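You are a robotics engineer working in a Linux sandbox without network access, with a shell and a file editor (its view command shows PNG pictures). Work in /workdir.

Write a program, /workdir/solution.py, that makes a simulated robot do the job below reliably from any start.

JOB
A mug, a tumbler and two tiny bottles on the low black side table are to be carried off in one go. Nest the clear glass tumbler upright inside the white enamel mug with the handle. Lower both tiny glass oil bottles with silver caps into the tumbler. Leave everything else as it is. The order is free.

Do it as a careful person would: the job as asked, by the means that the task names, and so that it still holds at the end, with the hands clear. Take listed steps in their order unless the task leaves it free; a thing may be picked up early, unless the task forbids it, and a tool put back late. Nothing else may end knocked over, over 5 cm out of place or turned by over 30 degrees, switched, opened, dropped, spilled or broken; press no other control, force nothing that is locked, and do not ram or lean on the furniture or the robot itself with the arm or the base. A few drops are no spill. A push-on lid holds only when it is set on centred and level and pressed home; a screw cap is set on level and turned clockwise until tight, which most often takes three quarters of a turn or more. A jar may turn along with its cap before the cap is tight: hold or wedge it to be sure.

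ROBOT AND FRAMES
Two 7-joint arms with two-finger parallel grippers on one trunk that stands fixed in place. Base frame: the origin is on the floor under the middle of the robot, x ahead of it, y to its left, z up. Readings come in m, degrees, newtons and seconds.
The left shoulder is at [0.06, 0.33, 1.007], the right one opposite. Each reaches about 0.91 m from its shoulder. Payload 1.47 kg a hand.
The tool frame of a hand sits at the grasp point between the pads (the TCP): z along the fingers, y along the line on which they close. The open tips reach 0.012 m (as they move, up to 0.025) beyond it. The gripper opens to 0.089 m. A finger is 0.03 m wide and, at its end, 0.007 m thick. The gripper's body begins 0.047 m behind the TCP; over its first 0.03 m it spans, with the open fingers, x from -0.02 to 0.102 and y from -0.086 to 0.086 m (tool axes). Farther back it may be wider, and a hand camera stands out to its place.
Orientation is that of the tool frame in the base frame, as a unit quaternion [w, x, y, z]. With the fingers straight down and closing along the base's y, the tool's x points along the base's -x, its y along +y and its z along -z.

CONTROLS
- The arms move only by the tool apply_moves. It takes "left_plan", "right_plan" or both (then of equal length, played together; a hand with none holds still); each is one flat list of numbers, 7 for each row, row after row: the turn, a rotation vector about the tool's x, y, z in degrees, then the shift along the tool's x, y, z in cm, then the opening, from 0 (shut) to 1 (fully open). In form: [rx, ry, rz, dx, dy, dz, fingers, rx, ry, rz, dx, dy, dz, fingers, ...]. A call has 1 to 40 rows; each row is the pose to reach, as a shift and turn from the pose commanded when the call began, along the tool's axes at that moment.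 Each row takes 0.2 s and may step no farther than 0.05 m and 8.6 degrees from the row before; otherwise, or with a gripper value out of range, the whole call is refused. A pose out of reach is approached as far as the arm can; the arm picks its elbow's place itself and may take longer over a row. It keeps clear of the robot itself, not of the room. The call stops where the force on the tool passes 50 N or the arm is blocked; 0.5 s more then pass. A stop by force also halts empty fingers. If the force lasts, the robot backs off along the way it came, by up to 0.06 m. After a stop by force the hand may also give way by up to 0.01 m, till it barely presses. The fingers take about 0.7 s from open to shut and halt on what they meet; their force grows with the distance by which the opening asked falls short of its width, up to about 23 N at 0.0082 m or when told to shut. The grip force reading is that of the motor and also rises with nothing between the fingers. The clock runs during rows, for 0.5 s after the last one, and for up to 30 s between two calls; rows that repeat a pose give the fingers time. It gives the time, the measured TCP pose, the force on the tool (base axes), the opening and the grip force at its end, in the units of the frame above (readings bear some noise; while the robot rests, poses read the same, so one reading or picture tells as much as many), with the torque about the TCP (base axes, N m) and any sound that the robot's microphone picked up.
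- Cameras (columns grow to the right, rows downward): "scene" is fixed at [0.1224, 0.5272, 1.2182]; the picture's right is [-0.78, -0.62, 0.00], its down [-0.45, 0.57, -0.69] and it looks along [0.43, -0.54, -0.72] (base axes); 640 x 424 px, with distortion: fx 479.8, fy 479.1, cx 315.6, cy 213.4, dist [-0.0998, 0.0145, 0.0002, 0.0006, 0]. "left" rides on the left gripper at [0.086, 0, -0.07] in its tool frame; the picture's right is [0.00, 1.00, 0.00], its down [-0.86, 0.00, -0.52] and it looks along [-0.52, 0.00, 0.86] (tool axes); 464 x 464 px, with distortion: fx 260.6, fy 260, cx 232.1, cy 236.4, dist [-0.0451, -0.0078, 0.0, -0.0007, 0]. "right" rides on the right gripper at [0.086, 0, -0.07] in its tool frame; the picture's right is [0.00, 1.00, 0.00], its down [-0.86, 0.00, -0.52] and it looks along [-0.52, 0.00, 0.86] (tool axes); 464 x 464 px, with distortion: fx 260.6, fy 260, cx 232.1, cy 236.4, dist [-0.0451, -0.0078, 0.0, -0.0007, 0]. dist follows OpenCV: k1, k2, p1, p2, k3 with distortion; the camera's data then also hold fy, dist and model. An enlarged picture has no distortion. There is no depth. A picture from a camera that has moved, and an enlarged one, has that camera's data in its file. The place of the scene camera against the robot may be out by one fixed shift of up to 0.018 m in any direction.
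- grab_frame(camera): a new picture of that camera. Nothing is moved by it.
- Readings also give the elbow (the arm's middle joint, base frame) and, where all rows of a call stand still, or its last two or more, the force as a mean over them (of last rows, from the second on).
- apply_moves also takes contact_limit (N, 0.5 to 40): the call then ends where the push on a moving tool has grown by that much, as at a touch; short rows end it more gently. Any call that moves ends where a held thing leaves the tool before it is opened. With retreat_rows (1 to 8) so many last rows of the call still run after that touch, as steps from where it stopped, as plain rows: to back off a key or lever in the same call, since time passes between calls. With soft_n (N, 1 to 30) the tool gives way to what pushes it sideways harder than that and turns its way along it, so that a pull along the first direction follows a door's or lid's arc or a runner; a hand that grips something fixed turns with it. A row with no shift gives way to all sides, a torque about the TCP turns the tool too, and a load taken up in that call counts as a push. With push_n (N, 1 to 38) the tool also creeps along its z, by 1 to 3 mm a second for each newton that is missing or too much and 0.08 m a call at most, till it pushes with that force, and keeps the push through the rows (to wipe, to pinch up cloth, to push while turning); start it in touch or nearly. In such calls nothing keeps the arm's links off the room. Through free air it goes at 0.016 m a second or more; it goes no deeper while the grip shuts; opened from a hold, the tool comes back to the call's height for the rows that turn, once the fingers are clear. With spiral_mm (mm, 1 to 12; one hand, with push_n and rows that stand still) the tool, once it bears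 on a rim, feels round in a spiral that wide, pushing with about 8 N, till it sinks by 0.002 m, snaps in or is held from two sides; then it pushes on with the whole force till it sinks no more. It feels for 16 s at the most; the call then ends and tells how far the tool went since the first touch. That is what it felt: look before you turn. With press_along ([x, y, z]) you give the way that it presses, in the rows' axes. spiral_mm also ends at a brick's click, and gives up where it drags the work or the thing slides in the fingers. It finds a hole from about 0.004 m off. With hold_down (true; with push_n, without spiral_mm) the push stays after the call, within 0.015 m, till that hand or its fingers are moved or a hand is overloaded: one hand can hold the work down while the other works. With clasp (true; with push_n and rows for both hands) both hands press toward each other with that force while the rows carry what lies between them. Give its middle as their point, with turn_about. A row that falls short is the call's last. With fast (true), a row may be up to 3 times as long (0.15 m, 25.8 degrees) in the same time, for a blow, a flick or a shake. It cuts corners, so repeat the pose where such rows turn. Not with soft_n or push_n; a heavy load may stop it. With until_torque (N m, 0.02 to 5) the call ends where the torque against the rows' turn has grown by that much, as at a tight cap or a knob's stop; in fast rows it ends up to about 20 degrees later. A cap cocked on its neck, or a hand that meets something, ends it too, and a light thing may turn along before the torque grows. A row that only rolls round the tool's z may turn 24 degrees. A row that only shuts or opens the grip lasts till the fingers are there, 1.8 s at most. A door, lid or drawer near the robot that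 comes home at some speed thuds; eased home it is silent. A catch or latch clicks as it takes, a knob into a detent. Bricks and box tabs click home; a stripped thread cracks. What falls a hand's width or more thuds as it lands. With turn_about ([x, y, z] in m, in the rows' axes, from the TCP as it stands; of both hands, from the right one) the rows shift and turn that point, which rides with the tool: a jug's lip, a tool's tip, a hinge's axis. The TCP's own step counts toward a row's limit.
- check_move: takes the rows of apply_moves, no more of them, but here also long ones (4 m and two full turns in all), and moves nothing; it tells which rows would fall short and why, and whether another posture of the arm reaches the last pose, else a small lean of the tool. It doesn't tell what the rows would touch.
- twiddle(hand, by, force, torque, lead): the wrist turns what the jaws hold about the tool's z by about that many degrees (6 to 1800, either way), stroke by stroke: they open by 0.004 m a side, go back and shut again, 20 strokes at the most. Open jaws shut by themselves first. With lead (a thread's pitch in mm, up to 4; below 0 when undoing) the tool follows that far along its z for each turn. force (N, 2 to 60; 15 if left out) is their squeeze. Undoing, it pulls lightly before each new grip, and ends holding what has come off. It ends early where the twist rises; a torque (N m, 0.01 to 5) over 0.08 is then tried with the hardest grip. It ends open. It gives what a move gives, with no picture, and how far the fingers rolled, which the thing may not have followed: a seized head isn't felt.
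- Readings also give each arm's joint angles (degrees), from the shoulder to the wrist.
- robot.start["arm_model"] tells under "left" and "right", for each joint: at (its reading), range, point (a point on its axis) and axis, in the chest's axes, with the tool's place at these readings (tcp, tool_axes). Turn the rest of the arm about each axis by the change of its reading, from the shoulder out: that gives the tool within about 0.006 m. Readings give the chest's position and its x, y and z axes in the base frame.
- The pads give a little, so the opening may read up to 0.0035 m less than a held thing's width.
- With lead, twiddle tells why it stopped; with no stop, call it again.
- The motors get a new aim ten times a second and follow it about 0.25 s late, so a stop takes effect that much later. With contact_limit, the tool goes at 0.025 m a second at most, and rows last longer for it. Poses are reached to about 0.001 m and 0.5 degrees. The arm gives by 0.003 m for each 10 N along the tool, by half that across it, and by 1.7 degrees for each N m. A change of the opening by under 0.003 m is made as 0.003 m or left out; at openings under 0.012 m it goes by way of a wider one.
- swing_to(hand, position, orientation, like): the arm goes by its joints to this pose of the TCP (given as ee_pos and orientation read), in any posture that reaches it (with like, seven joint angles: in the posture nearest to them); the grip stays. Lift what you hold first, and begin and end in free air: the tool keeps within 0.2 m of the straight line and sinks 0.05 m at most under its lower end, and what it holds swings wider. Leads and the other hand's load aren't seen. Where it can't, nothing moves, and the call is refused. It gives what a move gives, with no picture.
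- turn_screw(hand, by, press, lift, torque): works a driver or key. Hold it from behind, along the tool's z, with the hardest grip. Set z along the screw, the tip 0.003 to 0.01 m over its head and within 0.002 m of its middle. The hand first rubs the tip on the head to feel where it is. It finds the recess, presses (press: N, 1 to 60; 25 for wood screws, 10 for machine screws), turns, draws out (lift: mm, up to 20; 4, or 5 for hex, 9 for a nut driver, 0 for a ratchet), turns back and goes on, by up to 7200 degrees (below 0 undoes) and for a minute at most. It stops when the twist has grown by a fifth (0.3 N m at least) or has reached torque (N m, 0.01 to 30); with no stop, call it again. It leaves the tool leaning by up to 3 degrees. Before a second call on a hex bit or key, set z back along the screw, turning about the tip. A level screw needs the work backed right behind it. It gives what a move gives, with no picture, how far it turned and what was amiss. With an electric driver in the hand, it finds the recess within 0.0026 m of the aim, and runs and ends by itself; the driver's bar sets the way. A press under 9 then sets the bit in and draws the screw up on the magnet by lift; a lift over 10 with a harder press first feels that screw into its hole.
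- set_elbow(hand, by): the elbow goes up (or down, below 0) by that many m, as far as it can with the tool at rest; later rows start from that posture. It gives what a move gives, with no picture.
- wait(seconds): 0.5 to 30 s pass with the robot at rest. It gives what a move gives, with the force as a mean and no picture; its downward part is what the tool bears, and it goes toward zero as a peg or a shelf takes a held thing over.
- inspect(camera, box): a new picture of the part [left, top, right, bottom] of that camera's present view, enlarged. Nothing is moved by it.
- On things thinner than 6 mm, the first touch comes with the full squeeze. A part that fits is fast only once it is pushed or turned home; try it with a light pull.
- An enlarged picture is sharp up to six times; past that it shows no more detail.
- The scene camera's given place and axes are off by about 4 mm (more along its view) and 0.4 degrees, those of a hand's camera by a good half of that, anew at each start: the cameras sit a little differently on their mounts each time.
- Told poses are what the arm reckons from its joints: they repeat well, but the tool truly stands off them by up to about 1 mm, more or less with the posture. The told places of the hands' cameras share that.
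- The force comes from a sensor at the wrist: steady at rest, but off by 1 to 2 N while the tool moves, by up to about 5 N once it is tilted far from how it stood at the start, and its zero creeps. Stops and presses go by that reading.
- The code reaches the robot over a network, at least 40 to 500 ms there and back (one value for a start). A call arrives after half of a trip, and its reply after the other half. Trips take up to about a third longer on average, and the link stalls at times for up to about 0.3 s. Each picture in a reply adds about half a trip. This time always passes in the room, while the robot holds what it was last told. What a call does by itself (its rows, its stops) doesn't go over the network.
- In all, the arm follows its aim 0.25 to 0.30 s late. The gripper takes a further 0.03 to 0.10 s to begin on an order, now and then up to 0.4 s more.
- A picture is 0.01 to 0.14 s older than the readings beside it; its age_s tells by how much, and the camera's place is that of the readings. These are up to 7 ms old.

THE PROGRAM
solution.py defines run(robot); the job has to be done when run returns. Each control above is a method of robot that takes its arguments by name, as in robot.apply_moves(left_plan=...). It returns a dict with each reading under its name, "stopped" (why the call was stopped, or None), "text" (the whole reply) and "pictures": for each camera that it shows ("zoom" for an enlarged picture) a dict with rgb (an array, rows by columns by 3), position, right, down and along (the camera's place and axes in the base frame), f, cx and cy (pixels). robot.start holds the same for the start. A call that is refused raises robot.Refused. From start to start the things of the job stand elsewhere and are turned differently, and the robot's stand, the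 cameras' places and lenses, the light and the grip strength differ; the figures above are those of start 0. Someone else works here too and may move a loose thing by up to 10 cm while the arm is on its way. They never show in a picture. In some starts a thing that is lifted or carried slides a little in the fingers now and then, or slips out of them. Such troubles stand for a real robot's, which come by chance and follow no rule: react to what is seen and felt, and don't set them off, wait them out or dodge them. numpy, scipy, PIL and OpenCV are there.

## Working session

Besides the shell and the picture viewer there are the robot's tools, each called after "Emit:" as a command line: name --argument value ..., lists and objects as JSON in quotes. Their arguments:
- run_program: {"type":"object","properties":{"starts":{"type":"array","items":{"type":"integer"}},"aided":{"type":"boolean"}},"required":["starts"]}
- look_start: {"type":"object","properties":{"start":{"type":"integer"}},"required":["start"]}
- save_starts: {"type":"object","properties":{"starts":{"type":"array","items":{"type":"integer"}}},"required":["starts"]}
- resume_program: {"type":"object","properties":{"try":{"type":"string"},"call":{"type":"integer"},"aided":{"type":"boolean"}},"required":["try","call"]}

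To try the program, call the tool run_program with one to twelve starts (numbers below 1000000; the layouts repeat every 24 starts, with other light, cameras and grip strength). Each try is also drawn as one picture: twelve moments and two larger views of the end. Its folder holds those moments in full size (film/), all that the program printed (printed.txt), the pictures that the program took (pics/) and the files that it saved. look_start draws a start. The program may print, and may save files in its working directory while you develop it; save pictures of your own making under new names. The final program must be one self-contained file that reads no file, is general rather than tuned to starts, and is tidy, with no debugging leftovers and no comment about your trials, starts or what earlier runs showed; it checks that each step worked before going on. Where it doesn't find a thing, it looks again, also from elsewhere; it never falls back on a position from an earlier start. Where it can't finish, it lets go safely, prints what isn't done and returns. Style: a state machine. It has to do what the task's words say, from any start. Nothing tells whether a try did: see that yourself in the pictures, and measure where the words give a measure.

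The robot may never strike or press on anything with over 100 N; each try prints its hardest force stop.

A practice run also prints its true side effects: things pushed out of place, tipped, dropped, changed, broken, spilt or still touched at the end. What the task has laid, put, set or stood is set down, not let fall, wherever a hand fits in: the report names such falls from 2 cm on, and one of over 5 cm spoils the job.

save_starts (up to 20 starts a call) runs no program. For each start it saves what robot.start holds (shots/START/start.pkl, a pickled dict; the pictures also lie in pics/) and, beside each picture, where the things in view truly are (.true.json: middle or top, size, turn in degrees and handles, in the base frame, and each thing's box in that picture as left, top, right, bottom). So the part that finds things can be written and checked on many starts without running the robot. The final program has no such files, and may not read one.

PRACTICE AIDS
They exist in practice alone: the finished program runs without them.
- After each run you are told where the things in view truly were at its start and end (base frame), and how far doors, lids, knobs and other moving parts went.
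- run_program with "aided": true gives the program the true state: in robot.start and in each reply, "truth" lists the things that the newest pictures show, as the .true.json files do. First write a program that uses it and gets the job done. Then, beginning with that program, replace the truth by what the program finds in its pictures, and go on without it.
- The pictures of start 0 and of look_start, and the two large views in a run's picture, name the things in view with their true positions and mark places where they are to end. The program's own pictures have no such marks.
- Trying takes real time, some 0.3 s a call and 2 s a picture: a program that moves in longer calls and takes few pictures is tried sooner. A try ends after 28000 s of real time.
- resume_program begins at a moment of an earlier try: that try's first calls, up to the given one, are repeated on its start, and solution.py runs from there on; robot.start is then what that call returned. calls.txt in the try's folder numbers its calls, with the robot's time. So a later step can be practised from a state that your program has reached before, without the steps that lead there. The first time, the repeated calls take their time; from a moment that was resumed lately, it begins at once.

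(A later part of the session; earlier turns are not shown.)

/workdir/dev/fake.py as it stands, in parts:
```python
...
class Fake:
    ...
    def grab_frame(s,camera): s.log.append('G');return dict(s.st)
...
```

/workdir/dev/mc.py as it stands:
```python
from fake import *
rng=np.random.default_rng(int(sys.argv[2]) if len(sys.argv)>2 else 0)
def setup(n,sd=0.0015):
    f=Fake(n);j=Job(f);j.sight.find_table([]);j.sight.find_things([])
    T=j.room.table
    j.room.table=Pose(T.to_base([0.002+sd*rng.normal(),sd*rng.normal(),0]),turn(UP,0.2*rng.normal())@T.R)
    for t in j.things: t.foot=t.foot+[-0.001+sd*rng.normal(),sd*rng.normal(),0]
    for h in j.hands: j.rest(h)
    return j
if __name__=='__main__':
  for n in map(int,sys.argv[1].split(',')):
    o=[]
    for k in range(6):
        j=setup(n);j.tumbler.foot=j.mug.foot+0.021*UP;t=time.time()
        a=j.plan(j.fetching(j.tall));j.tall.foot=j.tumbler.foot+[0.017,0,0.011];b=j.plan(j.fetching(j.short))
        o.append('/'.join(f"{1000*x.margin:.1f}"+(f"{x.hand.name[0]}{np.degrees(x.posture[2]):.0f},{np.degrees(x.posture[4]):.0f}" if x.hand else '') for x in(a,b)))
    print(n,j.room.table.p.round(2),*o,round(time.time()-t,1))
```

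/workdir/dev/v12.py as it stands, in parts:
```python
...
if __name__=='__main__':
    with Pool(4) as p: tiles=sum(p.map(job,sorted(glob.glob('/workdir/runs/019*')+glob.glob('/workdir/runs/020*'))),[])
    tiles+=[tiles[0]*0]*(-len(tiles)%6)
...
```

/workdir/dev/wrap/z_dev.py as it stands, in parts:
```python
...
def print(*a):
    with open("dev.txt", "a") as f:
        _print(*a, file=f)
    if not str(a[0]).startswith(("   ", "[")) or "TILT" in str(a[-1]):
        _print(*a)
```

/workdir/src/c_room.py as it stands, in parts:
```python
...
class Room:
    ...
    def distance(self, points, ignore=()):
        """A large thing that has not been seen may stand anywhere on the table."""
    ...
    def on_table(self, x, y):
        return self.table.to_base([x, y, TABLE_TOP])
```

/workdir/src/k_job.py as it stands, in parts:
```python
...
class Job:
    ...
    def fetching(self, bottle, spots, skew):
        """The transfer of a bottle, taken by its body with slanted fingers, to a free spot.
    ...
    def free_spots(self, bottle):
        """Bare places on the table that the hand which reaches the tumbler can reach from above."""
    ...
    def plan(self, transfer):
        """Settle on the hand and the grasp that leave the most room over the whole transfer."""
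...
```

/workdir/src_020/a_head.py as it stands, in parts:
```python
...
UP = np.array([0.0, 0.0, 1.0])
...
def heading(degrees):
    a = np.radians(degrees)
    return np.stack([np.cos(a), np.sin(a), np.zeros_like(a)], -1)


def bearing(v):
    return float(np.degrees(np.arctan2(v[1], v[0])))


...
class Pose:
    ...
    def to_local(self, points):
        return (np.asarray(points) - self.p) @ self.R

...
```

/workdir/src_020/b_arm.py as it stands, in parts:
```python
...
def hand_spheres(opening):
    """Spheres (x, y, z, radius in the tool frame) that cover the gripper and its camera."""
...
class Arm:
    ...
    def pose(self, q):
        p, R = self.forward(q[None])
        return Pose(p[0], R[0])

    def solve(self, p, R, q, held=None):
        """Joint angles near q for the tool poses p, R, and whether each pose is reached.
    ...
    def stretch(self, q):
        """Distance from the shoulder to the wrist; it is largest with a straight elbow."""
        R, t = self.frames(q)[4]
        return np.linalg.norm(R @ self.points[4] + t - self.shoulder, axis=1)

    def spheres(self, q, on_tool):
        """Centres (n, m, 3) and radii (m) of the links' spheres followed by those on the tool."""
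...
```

Emit:
run_program --starts '[144,145,147,153]' --aided true

```text
start 144: the program ran to its end; ended at 968 s after 625 calls; force stops 0; side effects: none; picture: runs/021_start144/film.png
truly, at the start (base frame, m): tumbler middle [0.535, 0.117, 0.496], turned 36.0 degrees; enamel mug middle [0.456, 0.293, 0.49], turned 135.0 degrees; small oil bottle middle [0.682, -0.117, 0.461], turned -135.0 degrees; small oil bottle middle [0.665, -0.078, 0.47], turned -135.0 degrees; mixer channel one fader middle [0.711, -0.241, 0.786], slid to 0.045 (shut 0.0, open 0.06); mixer channel one mute key middle [0.74, -0.212, 0.793], slid to -0.0 (shut 0.0, open 0.002); mixer channel one pan knob middle [0.759, -0.193, 0.81], turned to -0.0 degrees (shut -135.0, open 135.0); mixer channel two fader middle [0.731, -0.26, 0.786], slid to 0.045 (shut 0.0, open 0.06); mixer channel two mute key middle [0.759, -0.231, 0.793], slid to -0.0 (shut 0.0, open 0.002); mixer channel one bass knob middle [0.782, -0.17, 0.82], turned to -0.0 degrees (shut -135.0, open 135.0); mixer channel two pan knob middle [0.778, -0.213, 0.81], turned to -0.0 degrees (shut -135.0, open 135.0); mixer channel one mid knob middle [0.805, -0.147, 0.83], turned to -0.0 degrees (shut -135.0, open 135.0); mixer channel two bass knob middle [0.801, -0.189, 0.82], turned to -0.0 degrees (shut -135.0, open 135.0); mixer channel three fader middle [0.72, -0.31, 0.773], slid to -0.0 (shut 0.0, open 0.06); mixer channel two mid knob middle [0.825, -0.166, 0.83], turned to -0.0 degrees (shut -135.0, open 135.0); wire head massager middle [0.726, -0.04, 0.585], turned -135.0 degrees
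truly, at the end (base frame, m): tumbler middle [0.467, 0.286, 0.518], turned 32.0 degrees; enamel mug middle [0.456, 0.296, 0.49], turned 135.0 degrees; small oil bottle middle [0.466, 0.301, 0.495], turned -101.0 degrees; small oil bottle middle [0.468, 0.276, 0.507], turned -107.0 degrees; floor lamp middle [0.276, 0.474, 0.904], turned -45.0 degrees; oil bottle cap middle [0.47, 0.29, 0.528], turned -107.0 degrees
truly, parts that move: mixer channel one fader slides from 0 (shut) to 60 (open) mm: 45 at the start, 45 to 45 on the way, 45 at the end; mixer channel one mute key slides from 0 (shut) to 2 (open) mm: -0 at the start, -0 to -0 on the way, -0 at the end; mixer channel one pan knob turns from -135 (shut) to 135 (open) degrees: -0 at the start, -0 to -0 on the way, -0 at the end; mixer channel two fader slides from 0 (shut) to 60 (open) mm: 45 at the start, 45 to 45 on the way, 45 at the end; mixer channel two mute key slides from 0 (shut) to 2 (open) mm: -0 at the start, -0 to -0 on the way, -0 at the end; mixer channel one bass knob turns from -135 (shut) to 135 (open) degrees: -0 at the start, -0 to -0 on the way, -0 at the end; mixer channel two pan knob turns from -135 (shut) to 135 (open) degrees: -0 at the start, -0 to -0 on the way, -0 at the end; mixer channel one mid knob turns from -135 (shut) to 135 (open) degrees: -0 at the start, -0 to -0 on the way, -0 at the end
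carry: the tall bottle slipped out of the fingers (forced)
carry: the short bottle slipped out of the fingers (forced)
search: the tall bottle is not seen
search: the tall bottle is not seen
search: the tall bottle is not seen
search: the tall bottle is not seen
search: the tall bottle is not seen
search: the tall bottle is not seen
search: the tall bottle is not seen
search: the tall bottle is not seen
search: the tall bottle is not seen
search: the tall bottle is not seen
Not done: lowering the tall bottle into the tumbler

start 145: the program ran to its end; ended at 848 s after 551 calls; force stops 0; side effects: none; picture: runs/021_start145/film.png
truly, at the start (base frame, m): tumbler middle [0.397, 0.197, 0.496], turned 56.0 degrees; enamel mug middle [0.421, 0.47, 0.49], turned 135.0 degrees; small oil bottle middle [0.647, 0.06, 0.461], turned -135.0 degrees; small oil bottle middle [0.629, 0.099, 0.47], turned -135.0 degrees; mixer channel one fader middle [0.676, -0.064, 0.786], slid to 0.045 (shut 0.0, open 0.06); mixer channel one mute key middle [0.705, -0.035, 0.793], slid to -0.0 (shut 0.0, open 0.002); mixer channel two fader middle [0.695, -0.083, 0.786], slid to 0.045 (shut 0.0, open 0.06); mixer channel one pan knob middle [0.723, -0.016, 0.81], turned to -0.0 degrees (shut -135.0, open 135.0); mixer channel two mute key middle [0.724, -0.054, 0.793], slid to -0.0 (shut 0.0, open 0.002); mixer channel three fader middle [0.684, -0.133, 0.773], slid to -0.0 (shut 0.0, open 0.06); mixer channel two pan knob middle [0.743, -0.036, 0.81], turned to -0.0 degrees (shut -135.0, open 135.0); mixer channel one bass knob middle [0.747, 0.007, 0.82], turned to -0.0 degrees (shut -135.0, open 135.0); mixer channel three mute key middle [0.744,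 -0.074, 0.793], slid to -0.0 (shut 0.0, open 0.002); mixer channel three pan knob middle [0.762, -0.055, 0.81], turned to -0.0 degrees (shut -135.0, open 135.0); mixer channel four fader middle [0.704, -0.152, 0.773], slid to -0.0 (shut 0.0, open 0.06); mixer channel two bass knob middle [0.766, -0.012, 0.82], turned to -0.0 degrees (shut -135.0, open 135.0)
truly, at the end (base frame, m): tumbler middle [0.431, 0.459, 0.518], turned 57.0 degrees; enamel mug middle [0.42, 0.47, 0.49], turned 134.0 degrees; small oil bottle middle [0.431, 0.475, 0.495], turned -143.0 degrees; small oil bottle middle [0.436, 0.444, 0.514], turned 29.0 degrees; floor lamp middle [0.24, 0.651, 0.904], turned -45.0 degrees
truly, parts that move: mixer channel one fader slides from 0 (shut) to 60 (open) mm: 45 at the start, 45 to 45 on the way, 45 at the end; mixer channel one mute key slides from 0 (shut) to 2 (open) mm: -0 at the start, -0 to -0 on the way, -0 at the end; mixer channel two fader slides from 0 (shut) to 60 (open) mm: 45 at the start, 45 to 45 on the way, 45 at the end; mixer channel one pan knob turns from -135 (shut) to 135 (open) degrees: -0 at the start, -0 to -0 on the way, -0 at the end; mixer channel two mute key slides from 0 (shut) to 2 (open) mm: -0 at the start, -0 to -0 on the way, -0 at the end; mixer channel three fader slides from 0 (shut) to 60 (open) mm: -0 at the start, -0 to -0 on the way, -0 at the end; mixer channel two pan knob turns from -135 (shut) to 135 (open) degrees: -0 at the start, -0 to -0 on the way, -0 at the end; mixer channel one bass knob turns from -135 (shut) to 135 (open) degrees: -0 at the start, -0 to -0 on the way, -0 at the end
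seek: the mug is not where it was
carry: the tall bottle slipped out of the fingers (forced)
carry: the right hand was stopped: stopped in row 14 (right hand): the arm was blocked; the commanded pose is now the measured one
carry: the short bottle slipped out of the fingers (forced)
search: the tall bottle is not seen
search: the tall bottle is not seen
search: the tall bottle is not seen
search: the tall bottle is not seen
search: the tall bottle is not seen
search: the tall bottle is not seen
search: the tall bottle is not seen
search: the tall bottle is not seen
Not done: lowering the tall bottle into the tumbler

start 147: the program ran to its end; ended at 640 s after 422 calls; force stops 0; side effects: none; picture: runs/021_start147/film.png
truly, at the start (base frame, m): tumbler middle [0.42, 0.013, 0.496], turned -56.0 degrees; enamel mug middle [0.527, 0.223, 0.49], turned 135.0 degrees; small oil bottle middle [0.753, -0.187, 0.461], turned -135.0 degrees; small oil bottle middle [0.735, -0.148, 0.47], turned -135.0 degrees; floor lamp middle [0.346, 0.403, 0.904], turned -45.0 degrees; memory stick middle [0.475, 0.093, 0.454], turned -25.0 degrees; cable marker middle [0.46, 0.071, 0.452], turned -115.0 degrees; hand cream tube middle [0.613, -0.089, 0.553], turned -75.0 degrees; handset cord middle [0.653, 0.125, 0.462]; bag of cashews middle [0.705, 0.243, 0.503]
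truly, at the end (base frame, m): tumbler middle [0.537, 0.213, 0.518], turned -43.0 degrees; enamel mug middle [0.526, 0.223, 0.49], turned 137.0 degrees; small oil bottle middle [0.526, 0.225, 0.495], turned -87.0 degrees; small oil bottle middle [0.545, 0.209, 0.507], turned 9.0 degrees; floor lamp middle [0.346, 0.403, 0.904], turned -45.0 degrees
truly, parts that move: mixer channel one pan knob turns from -135 (shut) to 135 (open) degrees: -0 at the start, -0 to -0 on the way, -0 at the end; mixer channel one mute key slides from 0 (shut) to 2 (open) mm: -0 at the start, -0 to -0 on the way, -0 at the end; mixer channel one fader slides from 0 (shut) to 60 (open) mm: 45 at the start, 45 to 45 on the way, 45 at the end; mixer channel one bass knob turns from -135 (shut) to 135 (open) degrees: -0 at the start, -0 to -0 on the way, -0 at the end; mixer channel one mid knob turns from -135 (shut) to 135 (open) degrees: -0 at the start, -0 to -0 on the way, -0 at the end; mixer channel one treble knob turns from -135 (shut) to 135 (open) degrees: -0 at the start, -0 to -0 on the way, -0 at the end; mixer channel two pan knob turns from -135 (shut) to 135 (open) degrees: -0 at the start, -0 to -0 on the way, -0 at the end; mixer channel two mute key slides from 0 (shut) to 2 (open) mm: -0 at the start, -0 to -0 on the way, -0 at the end
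seek: the mug is not where it was
carry: the tall bottle slipped out of the fingers (forced)
carry: the short bottle slipped out of the fingers (forced)
seek: the mug is not where it was
The tumbler is nested in the mug and both bottles are in the tumbler.

start 153: the program ran to its end; ended at 549 s after 333 calls; force stops 0; side effects: none; picture: runs/021_start153/film.png
truly, at the start (base frame, m): tumbler middle [0.622, -0.016, 0.496], turned 139.0 degrees; enamel mug middle [0.491, 0.4, 0.49], turned 135.0 degrees; small oil bottle middle [0.718, -0.011, 0.461], turned -135.0 degrees; small oil bottle middle [0.7, 0.028, 0.47], turned -135.0 degrees; mixer channel one fader middle [0.747, -0.134, 0.786], slid to 0.045 (shut 0.0, open 0.06); phone handset middle [0.729, 0.284, 0.586], turned -47.0 degrees; mixer channel three fader middle [0.755, -0.204, 0.773], slid to -0.0 (shut 0.0, open 0.06); mixer channel two fader middle [0.766, -0.154, 0.786], slid to 0.045 (shut 0.0, open 0.06); mixer channel four fader middle [0.775, -0.223, 0.773], slid to -0.0 (shut 0.0, open 0.06); bag of cashews middle [0.67, 0.42, 0.503]; mixer channel one pan knob middle [0.794, -0.087, 0.81], turned to -0.0 degrees (shut -135.0, open 135.0); handset cord middle [0.617, 0.302, 0.462]; mixer channel five fader middle [0.794, -0.243, 0.773], slid to -0.0 (shut 0.0, open 0.06); floor lamp middle [0.311, 0.58, 0.904], turned -45.0 degrees; drive case lid middle [0.675, 0.42, 0.485], turned to -0.0 degrees (shut 0.0, open 110.0); memory stick middle [0.44, 0.269, 0.454], turned -25.0 degrees
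truly, at the end (base frame, m): tumbler middle [0.504, 0.389, 0.518], turned -172.0 degrees; enamel mug middle [0.494, 0.4, 0.49], turned 136.0 degrees; small oil bottle middle [0.516, 0.373, 0.495], turned -108.0 degrees; small oil bottle middle [0.51, 0.398, 0.496], turned 82.0 degrees; floor lamp middle [0.311, 0.58, 0.904], turned -45.0 degrees
truly, parts that move: mixer channel one fader slides from 0 (shut) to 60 (open) mm: 45 at the start, 45 to 45 on the way, 45 at the end; mixer channel three fader slides from 0 (shut) to 60 (open) mm: -0 at the start, -0 to -0 on the way, -0 at the end; mixer channel two fader slides from 0 (shut) to 60 (open) mm: 45 at the start, 45 to 45 on the way, 45 at the end; mixer channel four fader slides from 0 (shut) to 60 (open) mm: -0 at the start, -0 to -0 on the way, -0 at the end; mixer channel one pan knob turns from -135 (shut) to 135 (open) degrees: -0 at the start, -0 to -0 on the way, -0 at the end; mixer channel five fader slides from 0 (shut) to 60 (open) mm: -0 at the start, -0 to -0 on the way, -0 at the end; drive case lid turns from 0 (shut) to 110 (open) degrees: -0 at the start, -0 to -0 on the way, -0 at the end; mixer channel six fader slides from 0 (shut) to 60 (open) mm: -0 at the start, -0 to -0 on the way, -0 at the end
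carry: the tall bottle slipped out of the fingers (forced)
carry: the short bottle slipped out of the fingers (forced)
The tumbler is nested in the mug and both bottles are in the tumbler.
```

```bash
cd /workdir/runs; for s in 144 145 147 153; do echo "=== $s"; grep -v -E "creep|confirm True (mug|tumbler)" 021_start$s/dev.txt | cut -c1-170 | sed 's/tube.*//' | awk '/search: the tall/{c++} c<1'; done
```

```text
=== 144
   table [0.226 0.161 0.   ] -45.0
   survey mug [-2  2  0] tumbler [2 0 0] tall bottle [-1  1  0] short bottle [1 1 0] 
   forced belief [0.096 0.189 0.45 ]
[42] plan tumbler seat left 0.012 125 0 [ 24  43   0 113   0  24 104]
   confirm False mug [-41 -56   0] 0.11
   mug again True mug [-3  1  0]
   let go tumbler [0.0838 0.2588 0.4719] true [0.0847 0.2584 0.472 ]
[236] plan tall bottle stand right 0.0072 80 45 [  9  68   0 118 -24 -51  -4]
   confirm True tall bottle [-1  0  0] 0.65
   forced drop tall bottle [ 0.504 -0.093  0.52 ]
carry: the tall bottle slipped out of the fingers (forced)
   survey mug [-1 -1  0] tumbler [ 0 -1 -1] tall bottle None short bottle [-1  1  0] 
   lying? False [0.085 0.258 0.482] tall bottle None 0.05
   into tall bottle None short bottle [-1  1  0]
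   lying? True [0.376 0.044 0.45 ] tall bottle [4 5 3] tilt 90 yaw -46.0 LYING 45 0.53
   forced skew 50
   forced skew 90
   forced skew 70
   forced skew 30
[316] plan tall bottle stand right 0.0093 120 44 [-39  79  43 124  -7  -9 -93]
   lying? True [0.376 0.048 0.45 ] tall bottle [4 2 3] tilt 90 yaw -46.0 LYING 42 0.51
   confirm True tall bottle [4 2 3] tilt 90 yaw -46.0 LYING 42 0.51
   let go tall bottle [0.1997 0.1303 0.4498] true [0.1986 0.1333 0.449 ]
   lying? True [0.2  0.13 0.45] tall bottle [3 4 0] tilt 90 yaw 147.0 LYING 60 0.7
   confirm True tall bottle [3 4 0] tilt 90 yaw 147.0 LYING 60 0.7
[354] plan short bottle stand right 0.0141 55 55 [ 21  79   0 113  10 -68   3]
   confirm True short bottle [0 0 0] 0.54
   forced drop short bottle [ 0.482 -0.075  0.507]
carry: the short bottle slipped out of the fingers (forced)
   survey mug [-1 -1  0] tumbler [ 0 -1 -1] tall bottle None short bottle [-2  2  0] 
   lying? False [0.085 0.257 0.482] tall bottle None 0.07
   into tall bottle None short bottle [-2  2  0]
   lying? True [0.194 0.14  0.45 ] tall bottle [2 4 0] tilt 90 yaw 147.0 LYING 60 0.65
[436] plan short bottle lower left 0.0055 135 0 [ 72  61 -23  91  36  36 120]
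   confirm True short bottle [-1  3  0] 0.44
   let go short bottle [0.0704 0.2704 0.4941] true [0.0727 0.269  0.494 ]
   into tall bottle [2 4 0] tilt 90 yaw 147.0 LYING 60 short bottle [-1 -1 -2]
   forced belief [0.05  0.197 0.45 ]
[490] plan tall bottle lower left 0.012 105 0 [ 28  46   0 125   0   9  88]
   lying? True [0.196 0.137 0.45 ] tall bottle [1 3 0] tilt 90 yaw 147.0 LYING 60 0.73
   confirm True tall bottle [1 3 0] tilt 90 yaw 147.0 LYING 60 0.73
   confirm False mug [-68 -22   0] 0.07
   mug again True mug [-3  2  0]
   let go tall bottle [0.0811 0.2599 0.516 ] true [0.084  0.2591 0.515 ]
   lying? False [0.081 0.26  0.482] tall bottle [-3 10 33] tilt 34 yaw -107.0 LYING 60 0.33
   into tall bottle None short bottle [-2  0 -2]
=== 145
   table [0.193 0.337 0.   ] -45.0
   survey mug [0 2 0] tumbler [0 2 0] tall bottle [-2  1  0] short bottle [-2  1  0] 
   forced belief [0.136 0.217 0.45 ]
[45] plan tumbler seat left 0.012 -25 0 [ 21  29   0 148   0   4 -49]
   confirm False mug [  9 -66   0] 0.14
   mug again False mug [  9 -66   0]
   mug again False mug [  9 -66   0]
seek: the mug is not where it was
   let go tumbler [0.242  0.0479 0.4502] true [0.2412 0.0494 0.45  ]
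   survey mug [-1  2  0] tumbler [0 1 0] tall bottle [-2  1  0] short bottle [-2  1  0] 
[127] plan tumbler seat left 0.012 -25 0 [ 21  29   0 148   0   4 -49]
   let go tumbler [0.0822 0.2564 0.4718] true [0.0821 0.2566 0.472 ]
[202] plan tall bottle stand right 0.0063 80 45 [ 37  69   0 111   2 -46   0]
   confirm True tall bottle [-1  0  0] 0.61
   forced drop tall bottle [0.565 0.057 0.52 ]
carry: the tall bottle slipped out of the fingers (forced)
   survey mug [-1  1  0] tumbler [-1  0 -1] tall bottle None short bottle [-2  1  0] 
   lying? False [0.081 0.257 0.482] tall bottle None 0.06
   into tall bottle None short bottle [-2  1  0]
   lying? True [0.464 0.094 0.45 ] tall bottle [6 2 2] tilt 90 yaw -56.0 LYING 33 0.48
   forced skew 30
[280] plan tall bottle stand right 0.0039 108 11 [ 41  58   0  99  18  13 -39]
   lying? True [0.468 0.094 0.45 ] tall bottle [2 1 2] tilt 90 yaw -56.0 LYING 33 0.43
   confirm True tall bottle [2 1 2] tilt 90 yaw -56.0 LYING 33 0.43
carry: the right hand was stopped: stopped in row 14 (right hand): the arm was blocked; the commanded pose is now the measured one
   let go tall bottle [0.4668 0.0948 0.4499] true [0.4689 0.0919 0.447 ]
   survey mug [0 0 0] tumbler [ 0 -1 -1] tall bottle None short bottle [-5  2  0] 
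   lying? False [0.081 0.255 0.482] tall bottle None 0.08
   into tall bottle None short bottle [-5  2  0]
   lying? True [0.466 0.094 0.45 ] tall bottle [3 5 3] tilt 90 yaw 153.0 LYING 63 0.62
[375] plan short bottle stand left 0.0067 45 35 [ 32  73  23  91  69 -43 -43]
   confirm True short bottle [-1  0  0] 0.58
   forced drop short bottle [0.451 0.102 0.51 ]
carry: the short bottle slipped out of the fingers (forced)
   survey mug [0 0 0] tumbler [ 0 -1 -1] tall bottle None short bottle [-1  0  0] 
   lying? False [0.08  0.255 0.484] tall bottle None 0.06
   into tall bottle None short bottle [-1  0  0]
   lying? True [0.466 0.096 0.45 ] tall bottle [3 4 3] tilt 90 yaw 153.0 LYING 63 0.6
[455] plan short bottle lower left 0.0023 135 0 [ 70  47 -23 125  57  20  88]
   confirm True short bottle [-1  2  0] 0.41
   let go short bottle [0.0695 0.2692 0.4938] true [0.0708 0.2679 0.493 ]
   into tall bottle [3 4 3] tilt 90 yaw 153.0 LYING 63 short bottle [ 1  0 -2]
   forced belief [0.11  0.194 0.45 ]
[498] plan tall bottle lower left 0.012 -72 0 [ 33  57   0  97   0  26 -84]
   lying? True [0.467 0.097 0.45 ] tall bottle [4 7 3] tilt 90 yaw 153.0 LYING 63 0.63
   confirm True tall bottle [4 7 3] tilt 90 yaw 153.0 LYING 63 0.63
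   confirm False mug [-25 -64   0] 0.08
   mug again True mug [0 0 0]
   let go tall bottle [0.0813 0.2564 0.5141] true [0.0779 0.2623 0.511 ]
   lying? False [0.082 0.256 0.482] tall bottle [-6 15 20] LYING 63 0.27
   into tall bottle None short bottle [ 1  0 -2]
=== 147
   table [0.3   0.088 0.   ] -45.0
   survey mug [0 0 0] tumbler [2 1 0] tall bottle [ 0 -2  0] short bottle [ 0 -2  0] 
   forced belief [0.128 0.205 0.45 ]
[40] plan tumbler seat left 0.012 105 0 [ 41  39   0 123   0  18 101]
   confirm False mug [ -5 -69   0] 0.12
   mug again True mug [0 1 0]
   mug again False mug [0 1 0]
seek: the mug is not where it was
   let go tumbler [0.1395 0.0354 0.4501] true [0.1385 0.0356 0.45  ]
   survey mug [0 0 0] tumbler [ 2 -1  0] tall bottle [ 2 -2  0] short bottle [ 1 -1  0] 
[119] plan tumbler seat left 0.012 155 0 [ 67  43 -23 121  40  24 123]
   let go tumbler [0.0817 0.258  0.4722] true [0.0812 0.2583 0.472 ]
[202] plan tall bottle stand right 0.0039 75 45 [ -2  70   0 106 -33 -42   3]
   confirm True tall bottle [ 0 -1  0] 0.61
   forced drop tall bottle [ 0.568 -0.156  0.52 ]
carry: the tall bottle slipped out of the fingers (forced)
   survey mug [0 0 0] tumbler [ 1 -1 -1] tall bottle None short bottle [0 0 0] 
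   lying? False [0.083 0.258 0.482] tall bottle None 0.08
   into tall bottle None short bottle [0 0 0]
   lying? True [0.368 0.04  0.45 ] tall bottle [6 1 2] tilt 90 yaw -59.0 LYING 33 0.39
   forced skew 70
   forced skew 90
   forced skew 30
[284] plan tall bottle stand right 0.0053 108 55 [ -35   88   23   90 -104  -33    9]
   lying? True [0.37  0.042 0.45 ] tall bottle [4 3 2] tilt 90 yaw -59.0 LYING 30 0.55
   confirm True tall bottle [4 3 2] tilt 90 yaw -59.0 LYING 30 0.55
   let go tall bottle [0.2248 0.1298 0.4502] true [0.2255 0.1325 0.449 ]
   lying? True [0.225 0.13  0.45 ] tall bottle [6 2 5] tilt 90 yaw -60.0 LYING 30 0.49
   confirm True tall bottle [6 2 5] tilt 90 yaw -60.0 LYING 30 0.49
[318] plan short bottle stand right 0.0118 55 45 [  7  72   0 108  -3 -44   0]
   confirm True short bottle [ 0 -1  0] 0.57
   forced drop short bottle [ 0.538 -0.126  0.51 ]
carry: the short bottle slipped out of the fingers (forced)
   survey mug [-1 -1  0] tumbler [ 0 -1 -1] tall bottle None short bottle [0 0 0] 
   lying? False [0.081 0.257 0.484] tall bottle None 0.1
   into tall bottle None short bottle [0 0 0]
   lying? True [0.234 0.134 0.45 ] tall bottle [5 3 5] tilt 90 yaw -60.0 LYING 30 0.37
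[397] plan short bottle stand left 0.0117 15 35 [ 54  67   0 100  35 -24 -13]
   confirm True short bottle [0 0 0] 0.38
   let go short bottle [0.1759 0.0808 0.4501] true [0.1753 0.0809 0.45  ]
   confirm True short bottle [0 0 0] 0.43
   forced belief [0.138 0.209 0.45 ]
[435] plan short bottle lower left 0.012 60 0 [ 37  49   0 112   0  19  52]
   confirm True short bottle [0 0 0] 0.45
   confirm False mug [  5 -74   0] 0.09
   mug again True mug [1 0 0]
   mug again False mug [1 0 0]
seek: the mug is not where it was
   let go short bottle [0.176  0.0789 0.4501] true [0.1753 0.0794 0.45  ]
   survey mug [-1 -1  0] tumbler [ 0 -1 -1] tall bottle None short bottle [3 0 0] 
   lying? False [0.081 0.257 0.484] tall bottle None 0.08
   into tall bottle None short bottle [3 0 0]
   lying? True [0.234 0.134 0.45 ] tall bottle [5 1 5] tilt 90 yaw -60.0 LYING 30 0.54
[540] plan short bottle lower left 0.012 150 0 [ 61  54 -23 107  42  28 113]
   confirm True short bottle [0 1 0] 0.43
   let go short bottle [0.0634 0.2585 0.4935] true [0.0643 0.2583 0.493 ]
   into tall bottle [5 1 5] tilt 90 yaw -60.0 LYING 30 short bottle [ 1 -1  0]
[586] plan tall bottle lower left 0.0058 75 0 [ 49  60 -23  98  41  31  30]
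   lying? True [0.236 0.134 0.45 ] tall bottle [3 0 5] tilt 90 yaw -60.0 LYING 33 0.47
   confirm True tall bottle [3 0 5] tilt 90 yaw -60.0 LYING 33 0.47
   let go tall bottle [0.0807 0.2578 0.514 ] true [0.0834 0.2576 0.51  ]
   into tall bottle [-4 11  3] tilt 38 yaw 9.0 short bottle [ 0 -1  0]
The tumbler is nested in the mug and both bottles are in the tumbler.
=== 153
   table [0.272 0.269 0.   ] -45.0
   survey mug [0 0 0] tumbler [3 0 0] tall bottle [-1  1  0] short bottle [-2  0  0] 
   forced belief [0.156 0.201 0.45 ]
[52] plan tumbler seat left 0.009 115 0 [ 35  54   0  91   0  35 105]
   confirm False mug [ 13 -92   0] 0.1
   mug again True mug [1 0 0]
   let go tumbler [0.0811 0.2584 0.4728] true [0.0823 0.2582 0.471 ]
[178] plan tall bottle stand right 0.0024 80 45 [ 22  71   0 106 -14 -41   1]
   confirm True tall bottle [1 1 0] 0.6
   forced drop tall bottle [0.538 0.013 0.518]
carry: the tall bottle slipped out of the fingers (forced)
   survey mug [0 1 0] tumbler [1 0 0] tall bottle None short bottle [-3  1  0] 
   lying? False [0.082 0.257 0.484] tall bottle None 0.04
   into tall bottle None short bottle [-3  1  0]
   lying? True [0.376 0.042 0.45 ] tall bottle [5 5 2] tilt 90 yaw -57.0 LYING 33 0.45
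   forced skew 70
   forced skew 30
[258] plan tall bottle stand right 0.015 108 55 [ 13  81   0  99 -49 -55  -1]
   lying? True [0.377 0.045 0.45 ] tall bottle [6 4 2] tilt 90 yaw -57.0 LYING 33 0.61
   confirm True tall bottle [6 4 2] tilt 90 yaw -57.0 LYING 33 0.61
   let go tall bottle [0.2258 0.1052 0.4499] true [0.2251 0.1055 0.45  ]
   lying? True [0.226 0.105 0.45 ] tall bottle [7 5 2] tilt 90 yaw -41.0 LYING 48 0.59
   confirm True tall bottle [7 5 2] tilt 90 yaw -41.0 LYING 48 0.59
[303] plan short bottle stand right 0.012 55 45 [ 65  84 -43 105  -9 -35  68]
   confirm True short bottle [0 0 0] 0.55
   forced drop short bottle [ 0.641 -0.021  0.508]
carry: the short bottle slipped out of the fingers (forced)
   survey mug [0 1 0] tumbler [1 0 0] tall bottle None short bottle [-2  1  0] 
   lying? False [0.082 0.26  0.484] tall bottle None 0.06
   into tall bottle None short bottle [-2  1  0]
   lying? True [0.224 0.11  0.45 ] tall bottle [4 3 2] tilt 90 yaw -41.0 LYING 51 0.46
[382] plan short bottle stand right 0.0062 75 45 [ 60  86 -43 104 -19 -51  59]
   confirm True short bottle [0 0 0] 0.55
   let go short bottle [0.1757 0.0569 0.4529] true [0.1749 0.0567 0.45  ]
   confirm True short bottle [0 1 0] 0.41
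   forced belief [0.136 0.207 0.45 ]
[448] plan short bottle lower left 0.012 30 0 [ 22  39   0 140   0   2   7]
   confirm True short bottle [0 0 0] 0.44
   confirm False mug [  2 -73   0] 0.07
   mug again True mug [-1  0  0]
   let go short bottle [0.0984 0.2586 0.4933] true [0.0999 0.259  0.494 ]
   into tall bottle [4 3 2] tilt 90 yaw -41.0 LYING 51 short bottle [-1 -1 -1]
[504] plan tall bottle lower left 0.012 -84 0 [  10   45    0  126    0    9 -119]
   lying? True [0.228 0.111 0.45 ] tall bottle [6 6 2] tilt 90 yaw -41.0 LYING 51 0.39
   confirm True tall bottle [6 6 2] tilt 90 yaw -41.0 LYING 51 0.39
   let go tall bottle [0.0812 0.2592 0.5153] true [0.0907 0.2582 0.513 ]
   into tall bottle [-26   2   3] tilt 90 yaw 82.0 short bottle [-1  2 -1]
The tumbler is nested in the mug and both bottles are in the tumbler.
```

```bash
cd /workdir/dev; sed -i "s#glob.glob('/workdir/runs/019\*')+glob.glob('/workdir/runs/020\*')#glob.glob('/workdir/runs/021*')#" v12.py; python3 v12.py; grep -n -B3 -A3 "blocked" ../runs/021_start145/calls.txt | cut -c1-330; ls ../runs/021_start145/ ../runs/021_start145/film
```

```text
../runs/021_start145/:
calls.txt
dev.txt
film
film.png
log.pkl
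pics
printed.txt
solution.py

../runs/021_start145/film:
00_0s.png
01_39s.png
02_75s.png
03_101s.png
04_147s.png
05_206s.png
06_286s.png
07_402s.png
08_555s.png
09_650s.png
10_762s.png
11_848s.png
```

View /workdir/dev/t.png

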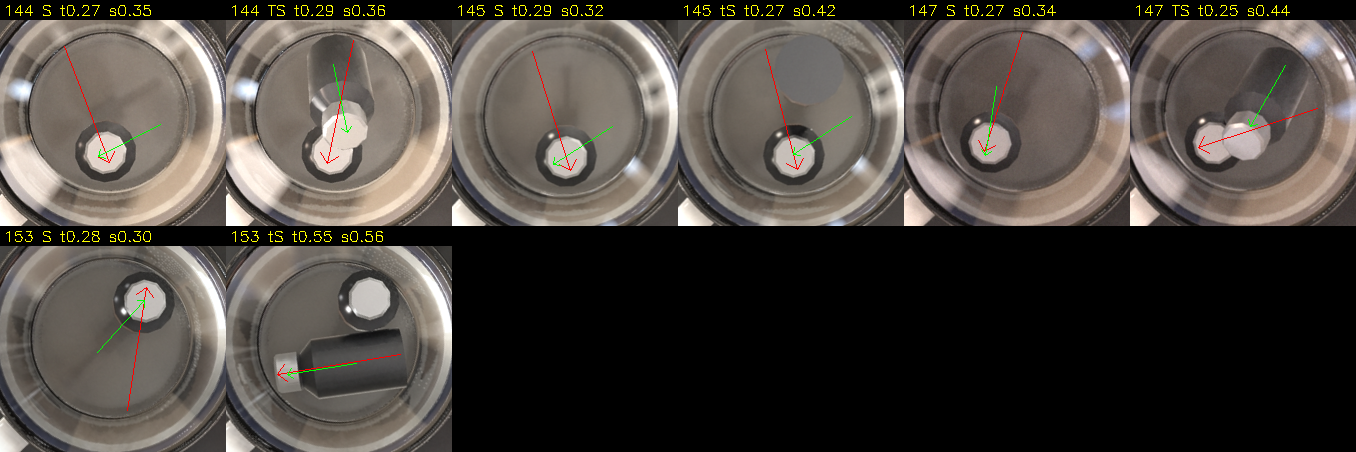

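```bash
cd /workdir/runs/021_start145; awk '$0 ~ /./' calls.txt | cut -c1-200 | awk '{print}' | sed -n '1,3p;175,200p'; cd /workdir/dev; cat > v15.py <<'E'
from mc import *
j=setup(1,0);j.tumbler.foot=j.mug.foot+0.021*UP
b=j.tall;b.foot=j.room.on_table(0.468,0.094);b.axis=heading(33)
t=j.plan(j.fetching(b,j.free_spots(b),30));h=t.hand
print(h.name,t.margin,np.degrees(t.posture).round(),len(t.way))
q=t.posture
for k,P in enumerate([t.grasp]+t.way):
    q=h.arm.solve(P.p[None],P.R[None],q[None],held=2)[0][0]
    c,r=h.arm.spheres(q[None],hand_spheres(0.024));d=j.room.distance(c,(b,))[0]-r
    print(k,j.room.table.to_local(P.p).round(3),round(bearing(P.R[:,0])+45),np.degrees(q).round(),round(h.arm.stretch(q[None])[0],3),d.argmin(),d.min().round(4))
E
python3 v15.py
```

```text
1 2.8 s apply_moves
2 2.9 s grab_frame
3 6.7 s swing_to
175 261.1 s swing_to
176 261.2 s grab_frame
177 263.6 s swing_to
178 266.0 s swing_to
179 266.1 s grab_frame
180 269.0 s swing_to
181 269.0 s grab_frame
182 273.4 s swing_to
183 273.4 s inspect
184 273.5 s inspect
185 274.9 s swing_to
186 275.0 s inspect
187 275.1 s inspect
188 277.4 s swing_to
189 278.6 s swing_to
190 279.9 s swing_to
191 279.9 s inspect
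192 285.7 s swing_to
193 287.2 s swing_to
194 288.8 s swing_to
195 291.1 s swing_to
196 293.3 s swing_to
197 294.8 s swing_to
198 296.4 s apply_moves
199 296.5 s inspect
200 298.2 s apply_moves
left 0.0017772572078924471 [  26.   60.    0.   91.   -0.   29. -151.] 40
0 [0.468 0.094 0.478] -132 [  26.   81.    0.   74.   -0.   25. -151.] 0.586 13 0.0148
1 [0.468 0.094 0.49 ] -132 [  26.   79.    0.   76.   -0.   25. -151.] 0.58 52 0.0247
2 [0.468 0.082 0.49 ] -132 [  27.   78.    0.   78.   -0.   24. -150.] 0.576 32 0.0268
3 [0.468 0.069 0.49 ] -132 [  28.   77.    0.   79.   -0.   24. -149.] 0.573 32 0.0268
4 [0.468 0.057 0.49 ] -130 [  30.   77.    0.   80.   -0.   23. -145.] 0.57 47 0.0257
5 [0.467 0.05  0.49 ] -123 [  30.   77.    0.   81.   -0.   22. -138.] 0.568 47 0.0219
6 [0.466 0.044 0.49 ] -117 [  31.   76.    0.   82.   -0.   22. -131.] 0.566 47 0.021
7 [0.461 0.039 0.49 ] -111 [  31.   76.    0.   84.   -0.   21. -124.] 0.56 47 0.019
8 [0.456 0.033 0.49 ] -104 [  32.   75.    0.   86.   -0.   20. -118.] 0.555 47 0.0206
9 [0.443 0.03  0.49 ] -102 [  32.   73.    0.   89.   -0.   17. -115.] 0.543 47 0.0169
10 [0.43  0.021 0.49 ] -102 [  32.   72.    0.   93.   -0.   15. -115.] 0.531 47 0.0191
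11 [0.418 0.019 0.49 ] -102 [  32.   71.    0.   97.   -0.   13. -115.] 0.52 49 0.0168
12 [0.406 0.019 0.49 ] -102 [  32.   70.    0.  100.   -0.   11. -115.] 0.51 49 0.0105
13 [0.393 0.017 0.49 ] -104 [  32.   69.    0.  103.   -0.    9. -118.] 0.499 52 0.0047
14 [0.387 0.013 0.49 ] -110 [  32.   68.    0.  104.   -0.    7. -122.] 0.493 52 0.006
15 [0.38  0.008 0.49 ] -115 [  32.   68.    0.  106.   -0.    6. -127.] 0.487 52 0.0079
16 [0.368 0.007 0.49 ] -119 [  32.   67.    0.  109.   -0.    4. -132.] 0.477 52 0.0042
17 [0.362 0.007 0.49 ] -125 [  32.   67.    0.  110.   -0.    3. -137.] 0.472 52 0.004
18 [0.356 0.007 0.49 ] -130 [  32.   66.    0.  111.   -1.    2. -142.] 0.467 52 0.0042
19 [0.343 0.007 0.49 ] -134 [  31.   66.    0.  114.   -2.    0. -146.] 0.457 52 0.0018
20 [0.337 0.007 0.49 ] 220 [  31.   66.    0.  115.   -4.   -1. -150.] 0.452 52 0.003
21 [0.33  0.007 0.49 ] 215 [  31.   65.    0.  116.   -1.   -2. -157.] 0.447 52 0.0047
22 [0.318 0.007 0.49 ] 213 [  31.   65.    0.  118.    0.   -3. -161.] 0.438 52 0.0044
23 [0.306 0.007 0.49 ] 215 [  30.   65.    0.  121.    0.   -5. -159.] 0.428 52 0.0037
24 [0.299 0.007 0.49 ] 220 [  30.   65.    0.  122.    0.   -6. -154.] 0.424 52 0.0025
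25 [0.293 0.007 0.49 ] -134 [  30.   64.    0.  123.    0.   -7. -149.] 0.419 52 0.0029
26 [0.28  0.008 0.49 ] -132 [  29.   64.    0.  125.    0.   -9. -148.] 0.41 52 0.0069
27 [0.268 0.017 0.49 ] -132 [  27.   64.    0.  127.    0.  -11. -150.] 0.403 52 0.0084
28 [0.255 0.021 0.49 ] -130 [  26.   64.    0.  128.    0.  -12. -149.] 0.395 52 0.0162
29 [0.249 0.026 0.49 ] -123 [  25.   64.    0.  129.    0.  -13. -143.] 0.392 52 0.0207
30 [0.243 0.032 0.49 ] -117 [  24.   64.    0.  130.    0.  -14. -138.] 0.389 13 0.0268
31 [0.237 0.038 0.49 ] -110 [  23.   64.    0.  130.    0.  -14. -132.] 0.387 13 0.0268
32 [0.23  0.044 0.49 ] -102 [  21.   64.    0.  131.    0.  -15. -126.] 0.384 13 0.0268
33 [0.225 0.05  0.49 ] -95 [  20.   64.    0.  131.    0.  -15. -120.] 0.383 13 0.0268
34 [0.22  0.057 0.49 ] -87 [  19.   64.    0.  131.    0.  -16. -113.] 0.381 13 0.0268
35 [0.219 0.063 0.49 ] -81 [  18.   64.    0.  131.    0.  -15. -108.] 0.383 28 0.0245
36 [0.218 0.069 0.49 ] -74 [  17.   64.    0.  131.    0.  -15. -103.] 0.384 28 0.0237
37 [0.218 0.082 0.49 ] -72 [  15.   64.    0.  130.    0.  -14. -102.] 0.389 28 0.0236
38 [0.22  0.094 0.49 ] -70 [  13.   64.    0.  129.    0.  -13. -101.] 0.394 28 0.0248
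39 [0.222 0.1   0.49 ] -63 [ 13.  64.   0. 128.   0. -12. -96.] 0.398 13 0.0268
40 [0.225 0.105 0.49 ] -57 [ 12.  64.   0. 127.   0. -11. -90.] 0.402 13 0.0268
```

```bash
cd /workdir/runs/021_start145; sed -n '200,222p' calls.txt | tr '\n' ';'; cat > /workdir/solution.py <<'E'
def run(robot):
    s=robot.start
    print({k:v for k,v in s.items() if k.startswith(('right','stopped','clock'))})
    print(s.get('text'))
    robot.grab_frame(camera='scene');robot.grab_frame(camera='right');robot.grab_frame(camera='left')
E
```

```text
200 298.2 s apply_moves;201 299.2 s apply_moves;202 300.0 s apply_moves;203 302.2 s apply_moves;204 303.0 s apply_moves;205 303.8 s apply_moves;206 304.6 s apply_moves;207 306.0 s apply_moves;208 306.9 s apply_moves;209 310.3 s apply_moves;210 311.1 s apply_moves;211 311.9 s apply_moves;212 315.1 s apply_moves;213 316.3 s apply_moves;214 317.5 s apply_moves;215 319.0 s apply_moves;216 320.2 s apply_moves;217 321.4 s apply_moves;218 322.6 s apply_moves;219 323.8 s apply_moves;220 325.0 s apply_moves;221 326.2 s apply_moves;222 327.6 s apply_moves;
```

Emit:
resume_program --try "021_start145" --call 209

```text
start 145: the program ran to its end; ended at 311 s after 3 calls; force stops 0; side effects: vial is still touched; picture: runs/022_start145/film.png
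truly, at the start (base frame, m): tumbler middle [0.397, 0.197, 0.496], turned 56.0 degrees; enamel mug middle [0.421, 0.47, 0.49], turned 135.0 degrees; small oil bottle middle [0.647, 0.06, 0.461], turned -135.0 degrees; small oil bottle middle [0.629, 0.099, 0.47], turned -135.0 degrees; mixer channel one fader middle [0.676, -0.064, 0.786], slid to 0.045 (shut 0.0, open 0.06); mixer channel one mute key middle [0.705, -0.035, 0.793], slid to -0.0 (shut 0.0, open 0.002); mixer channel two fader middle [0.695, -0.083, 0.786], slid to 0.045 (shut 0.0, open 0.06); mixer channel one pan knob middle [0.723, -0.016, 0.81], turned to -0.0 degrees (shut -135.0, open 135.0); mixer channel two mute key middle [0.724, -0.054, 0.793], slid to -0.0 (shut 0.0, open 0.002); mixer channel three fader middle [0.684, -0.133, 0.773], slid to -0.0 (shut 0.0, open 0.06); mixer channel two pan knob middle [0.743, -0.036, 0.81], turned to -0.0 degrees (shut -135.0, open 135.0); mixer channel one bass knob middle [0.747, 0.007, 0.82], turned to -0.0 degrees (shut -135.0, open 135.0); mixer channel three mute key middle [0.744, -0.074, 0.793], slid to -0.0 (shut 0.0, open 0.002); mixer channel three pan knob middle [0.762, -0.055, 0.81], turned to -0.0 degrees (shut -135.0, open 135.0); mixer channel four fader middle [0.704, -0.152, 0.773], slid to -0.0 (shut 0.0, open 0.06); mixer channel two bass knob middle [0.766, -0.012, 0.82], turned to -0.0 degrees (shut -135.0, open 135.0)
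truly, at the end (base frame, m): tumbler middle [0.431, 0.459, 0.518], turned 57.0 degrees; enamel mug middle [0.42, 0.47, 0.49], turned 134.0 degrees; small oil bottle middle [0.647, 0.06, 0.461], turned -135.0 degrees; small oil bottle middle [0.525, 0.03, 0.472], turned -149.0 degrees; oil bottle cap middle [0.512, 0.052, 0.472], turned -149.0 degrees; oil bottle cap middle [0.647, 0.06, 0.475], turned -135.0 degrees; hand cream cap middle [0.507, 0.158, 0.462], turned -75.0 degrees; hand cream tube middle [0.507, 0.158, 0.553], turned -75.0 degrees; wire head massager middle [0.691, 0.137, 0.585], turned -135.0 degrees; desk phone hash key middle [0.709, 0.237, 0.506], slid to -0.0 (shut 0.0, open 0.002); desk phone zero key middle [0.692, 0.255, 0.506], slid to -0.0 (shut 0.0, open 0.002); desk phone star key middle [0.676, 0.272, 0.506], slid to -0.0 (shut 0.0, open 0.002); desk phone nine key middle [0.719, 0.247, 0.522], slid to -0.0 (shut 0.0, open 0.002); desk phone eight key middle [0.703, 0.264, 0.522], slid to -0.0 (shut 0.0, open 0.002); desk phone seven key middle [0.686, 0.282, 0.522], slid to -0.0 (shut 0.0, open 0.002); desk phone six key middle [0.729, 0.256, 0.537], slid to -0.0 (shut 0.0, open 0.002)
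truly, parts that move: mixer channel one fader slides from 0 (shut) to 60 (open) mm: 45 at the start, 45 to 45 on the way, 45 at the end; mixer channel one mute key slides from 0 (shut) to 2 (open) mm: -0 at the start, -0 to -0 on the way, -0 at the end; mixer channel two fader slides from 0 (shut) to 60 (open) mm: 45 at the start, 45 to 45 on the way, 45 at the end; mixer channel one pan knob turns from -135 (shut) to 135 (open) degrees: -0 at the start, -0 to -0 on the way, -0 at the end; mixer channel two mute key slides from 0 (shut) to 2 (open) mm: -0 at the start, -0 to -0 on the way, -0 at the end; mixer channel three fader slides from 0 (shut) to 60 (open) mm: -0 at the start, -0 to -0 on the way, -0 at the end; mixer channel two pan knob turns from -135 (shut) to 135 (open) degrees: -0 at the start, -0 to -0 on the way, -0 at the end; mixer channel one bass knob turns from -135 (shut) to 135 (open) degrees: -0 at the start, -0 to -0 on the way, -0 at the end
{'stopped': 'stopped in row 14 (right hand): the arm was blocked; the commanded pose is now the measured one', 'clock': 310.3, 'right_ee_pos': [0.5245, 0.0288, 0.4903], 'right_orientation': [-0.089, 0.515, 0.851, 0.046], 'right_contact_force': [0.1, 0.1, -0.5], 'right_torque': [-0.01, 0.01, 0.0], 'right_opening': 0.024, 'right_grip_force': 23.3, 'right_joint angles': [22.5, 80.1, 14.6, 77.2, -7.0, 24.6, -86.1], 'right_elbow': [0.3301, -0.2038, 1.008], "right joints allow a turn about the tool's z of": [300.0, -110.0], 'stopped in row 14 (right hand)': 'the arm was blocked; the commanded pose is now the measured one'}
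clock: 310.3
left_ee_pos: [0.3698, 0.3304, 0.9502]
left_orientation: [0.001, 1.0, 0.0, 0.0]
left_contact_force: [-0.1, 0.4, 0.0]
left_torque: [-0.06, -0.01, -0.01]
left_opening: 0.0887
left_grip_force: 0.0
left_joint angles: [0.3, -31.0, -0.4, 148.3, -0.1, 62.6, 0.0]
left_elbow: [-0.0459, 0.3311, 1.285]
right_ee_pos: [0.5245, 0.0288, 0.4903]
right_orientation: [-0.089, 0.515, 0.851, 0.046]
right_contact_force: [0.1, 0.1, -0.5]
right_torque: [-0.01, 0.01, 0.0]
right_opening: 0.024
right_grip_force: 23.3
right_joint angles: [22.5, 80.1, 14.6, 77.2, -7.0, 24.6, -86.1]
right_elbow: [0.3301, -0.2038, 1.008]
right joints allow a turn about the tool's z of: [300.0, -110.0]
the right forearm leant on something, up to 31 N
chest position: [-0.0004, 0.0001, 1.007]
chest axes: [[1.0, 0.0, 0.0004], [0.0, 1.0, 0.0001], [-0.0004, -0.0001, 1.0]]
stops so far: 1
stopped in row 14 (right hand): the arm was blocked; the commanded pose is now the measured one
```

```bash
cd /workdir/dev; ls ../runs/022_start145/pics; cat > v16.py <<'E'
from mc import *
j=setup(1,0);j.tumbler.foot=j.mug.foot+0.021*UP;h=j.hands[1]
print(j.room.table.p)
q=np.radians([22.5, 80.1, 14.6, 77.2, -7.0, 24.6, -86.1]);P=h.arm.pose(q)
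print(P.p,j.room.table.to_local(P.p),bearing(P.R[:,0])+45)
for s in (14.6,10,5,0,-10):
    q2=q.copy();q2[2]=np.radians(s);q2=h.arm.solve(P.p[None],P.R[None],q2[None],held=2)[0]
    c,r=h.arm.spheres(q2,hand_spheres(0.024));d=j.room.distance(c,(j.tall,))[0]-r
    print(np.degrees(q2[0]).round(),(1000*d[:13]).round(),j.room.table.to_local(c[0,d[:13].argmin()]).round(3))
E
python3 v16.py; grep -l leant ../runs/*/printed.txt ../runs/*/calls.txt
```

```text
246_scene.json
246_scene.png
247_right.json
247_right.png
248_left.json
248_left.png
[0.1911903 0.3349426 0.       ]
[0.52406152 0.02904346 0.48941215] [0.45172037 0.01806237 0.48941215] 162.6691041826963
[ 22.  80.  15.  77.  -7.  25. -86.] [ 47.  63. 104. 166. 166. 225. 164. 121.  72.  29.  -8.  24.  57.] [ 0.516 -0.075  0.724]
[ 27.  79.  10.  77.   4.  24. -93.] [ 47.  64. 104. 167. 166. 232. 171. 129.  81.  38.   2.  32.  64.] [ 0.506 -0.076  0.726]
[  31.   79.    5.   77.   16.   25. -100.] [ 47.  65. 103. 167. 164. 240. 180. 139.  91.  48.  11.  40.  71.] [ 0.496 -0.077  0.728]
[  36.   79.    0.   76.   26.   27. -106.] [ 47.  64. 102. 166. 162. 249. 190. 148.  99.  56.  19.  47.  76.] [ 0.488 -0.076  0.73 ]
[  44.   80.  -10.   75.   44.   31. -114.] [ 47.  63.  98. 164. 157. 257. 208. 166. 114.  70.  31.  56.  82.] [ 0.475 -0.073  0.732]
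../runs/022_start145/printed.txt
```

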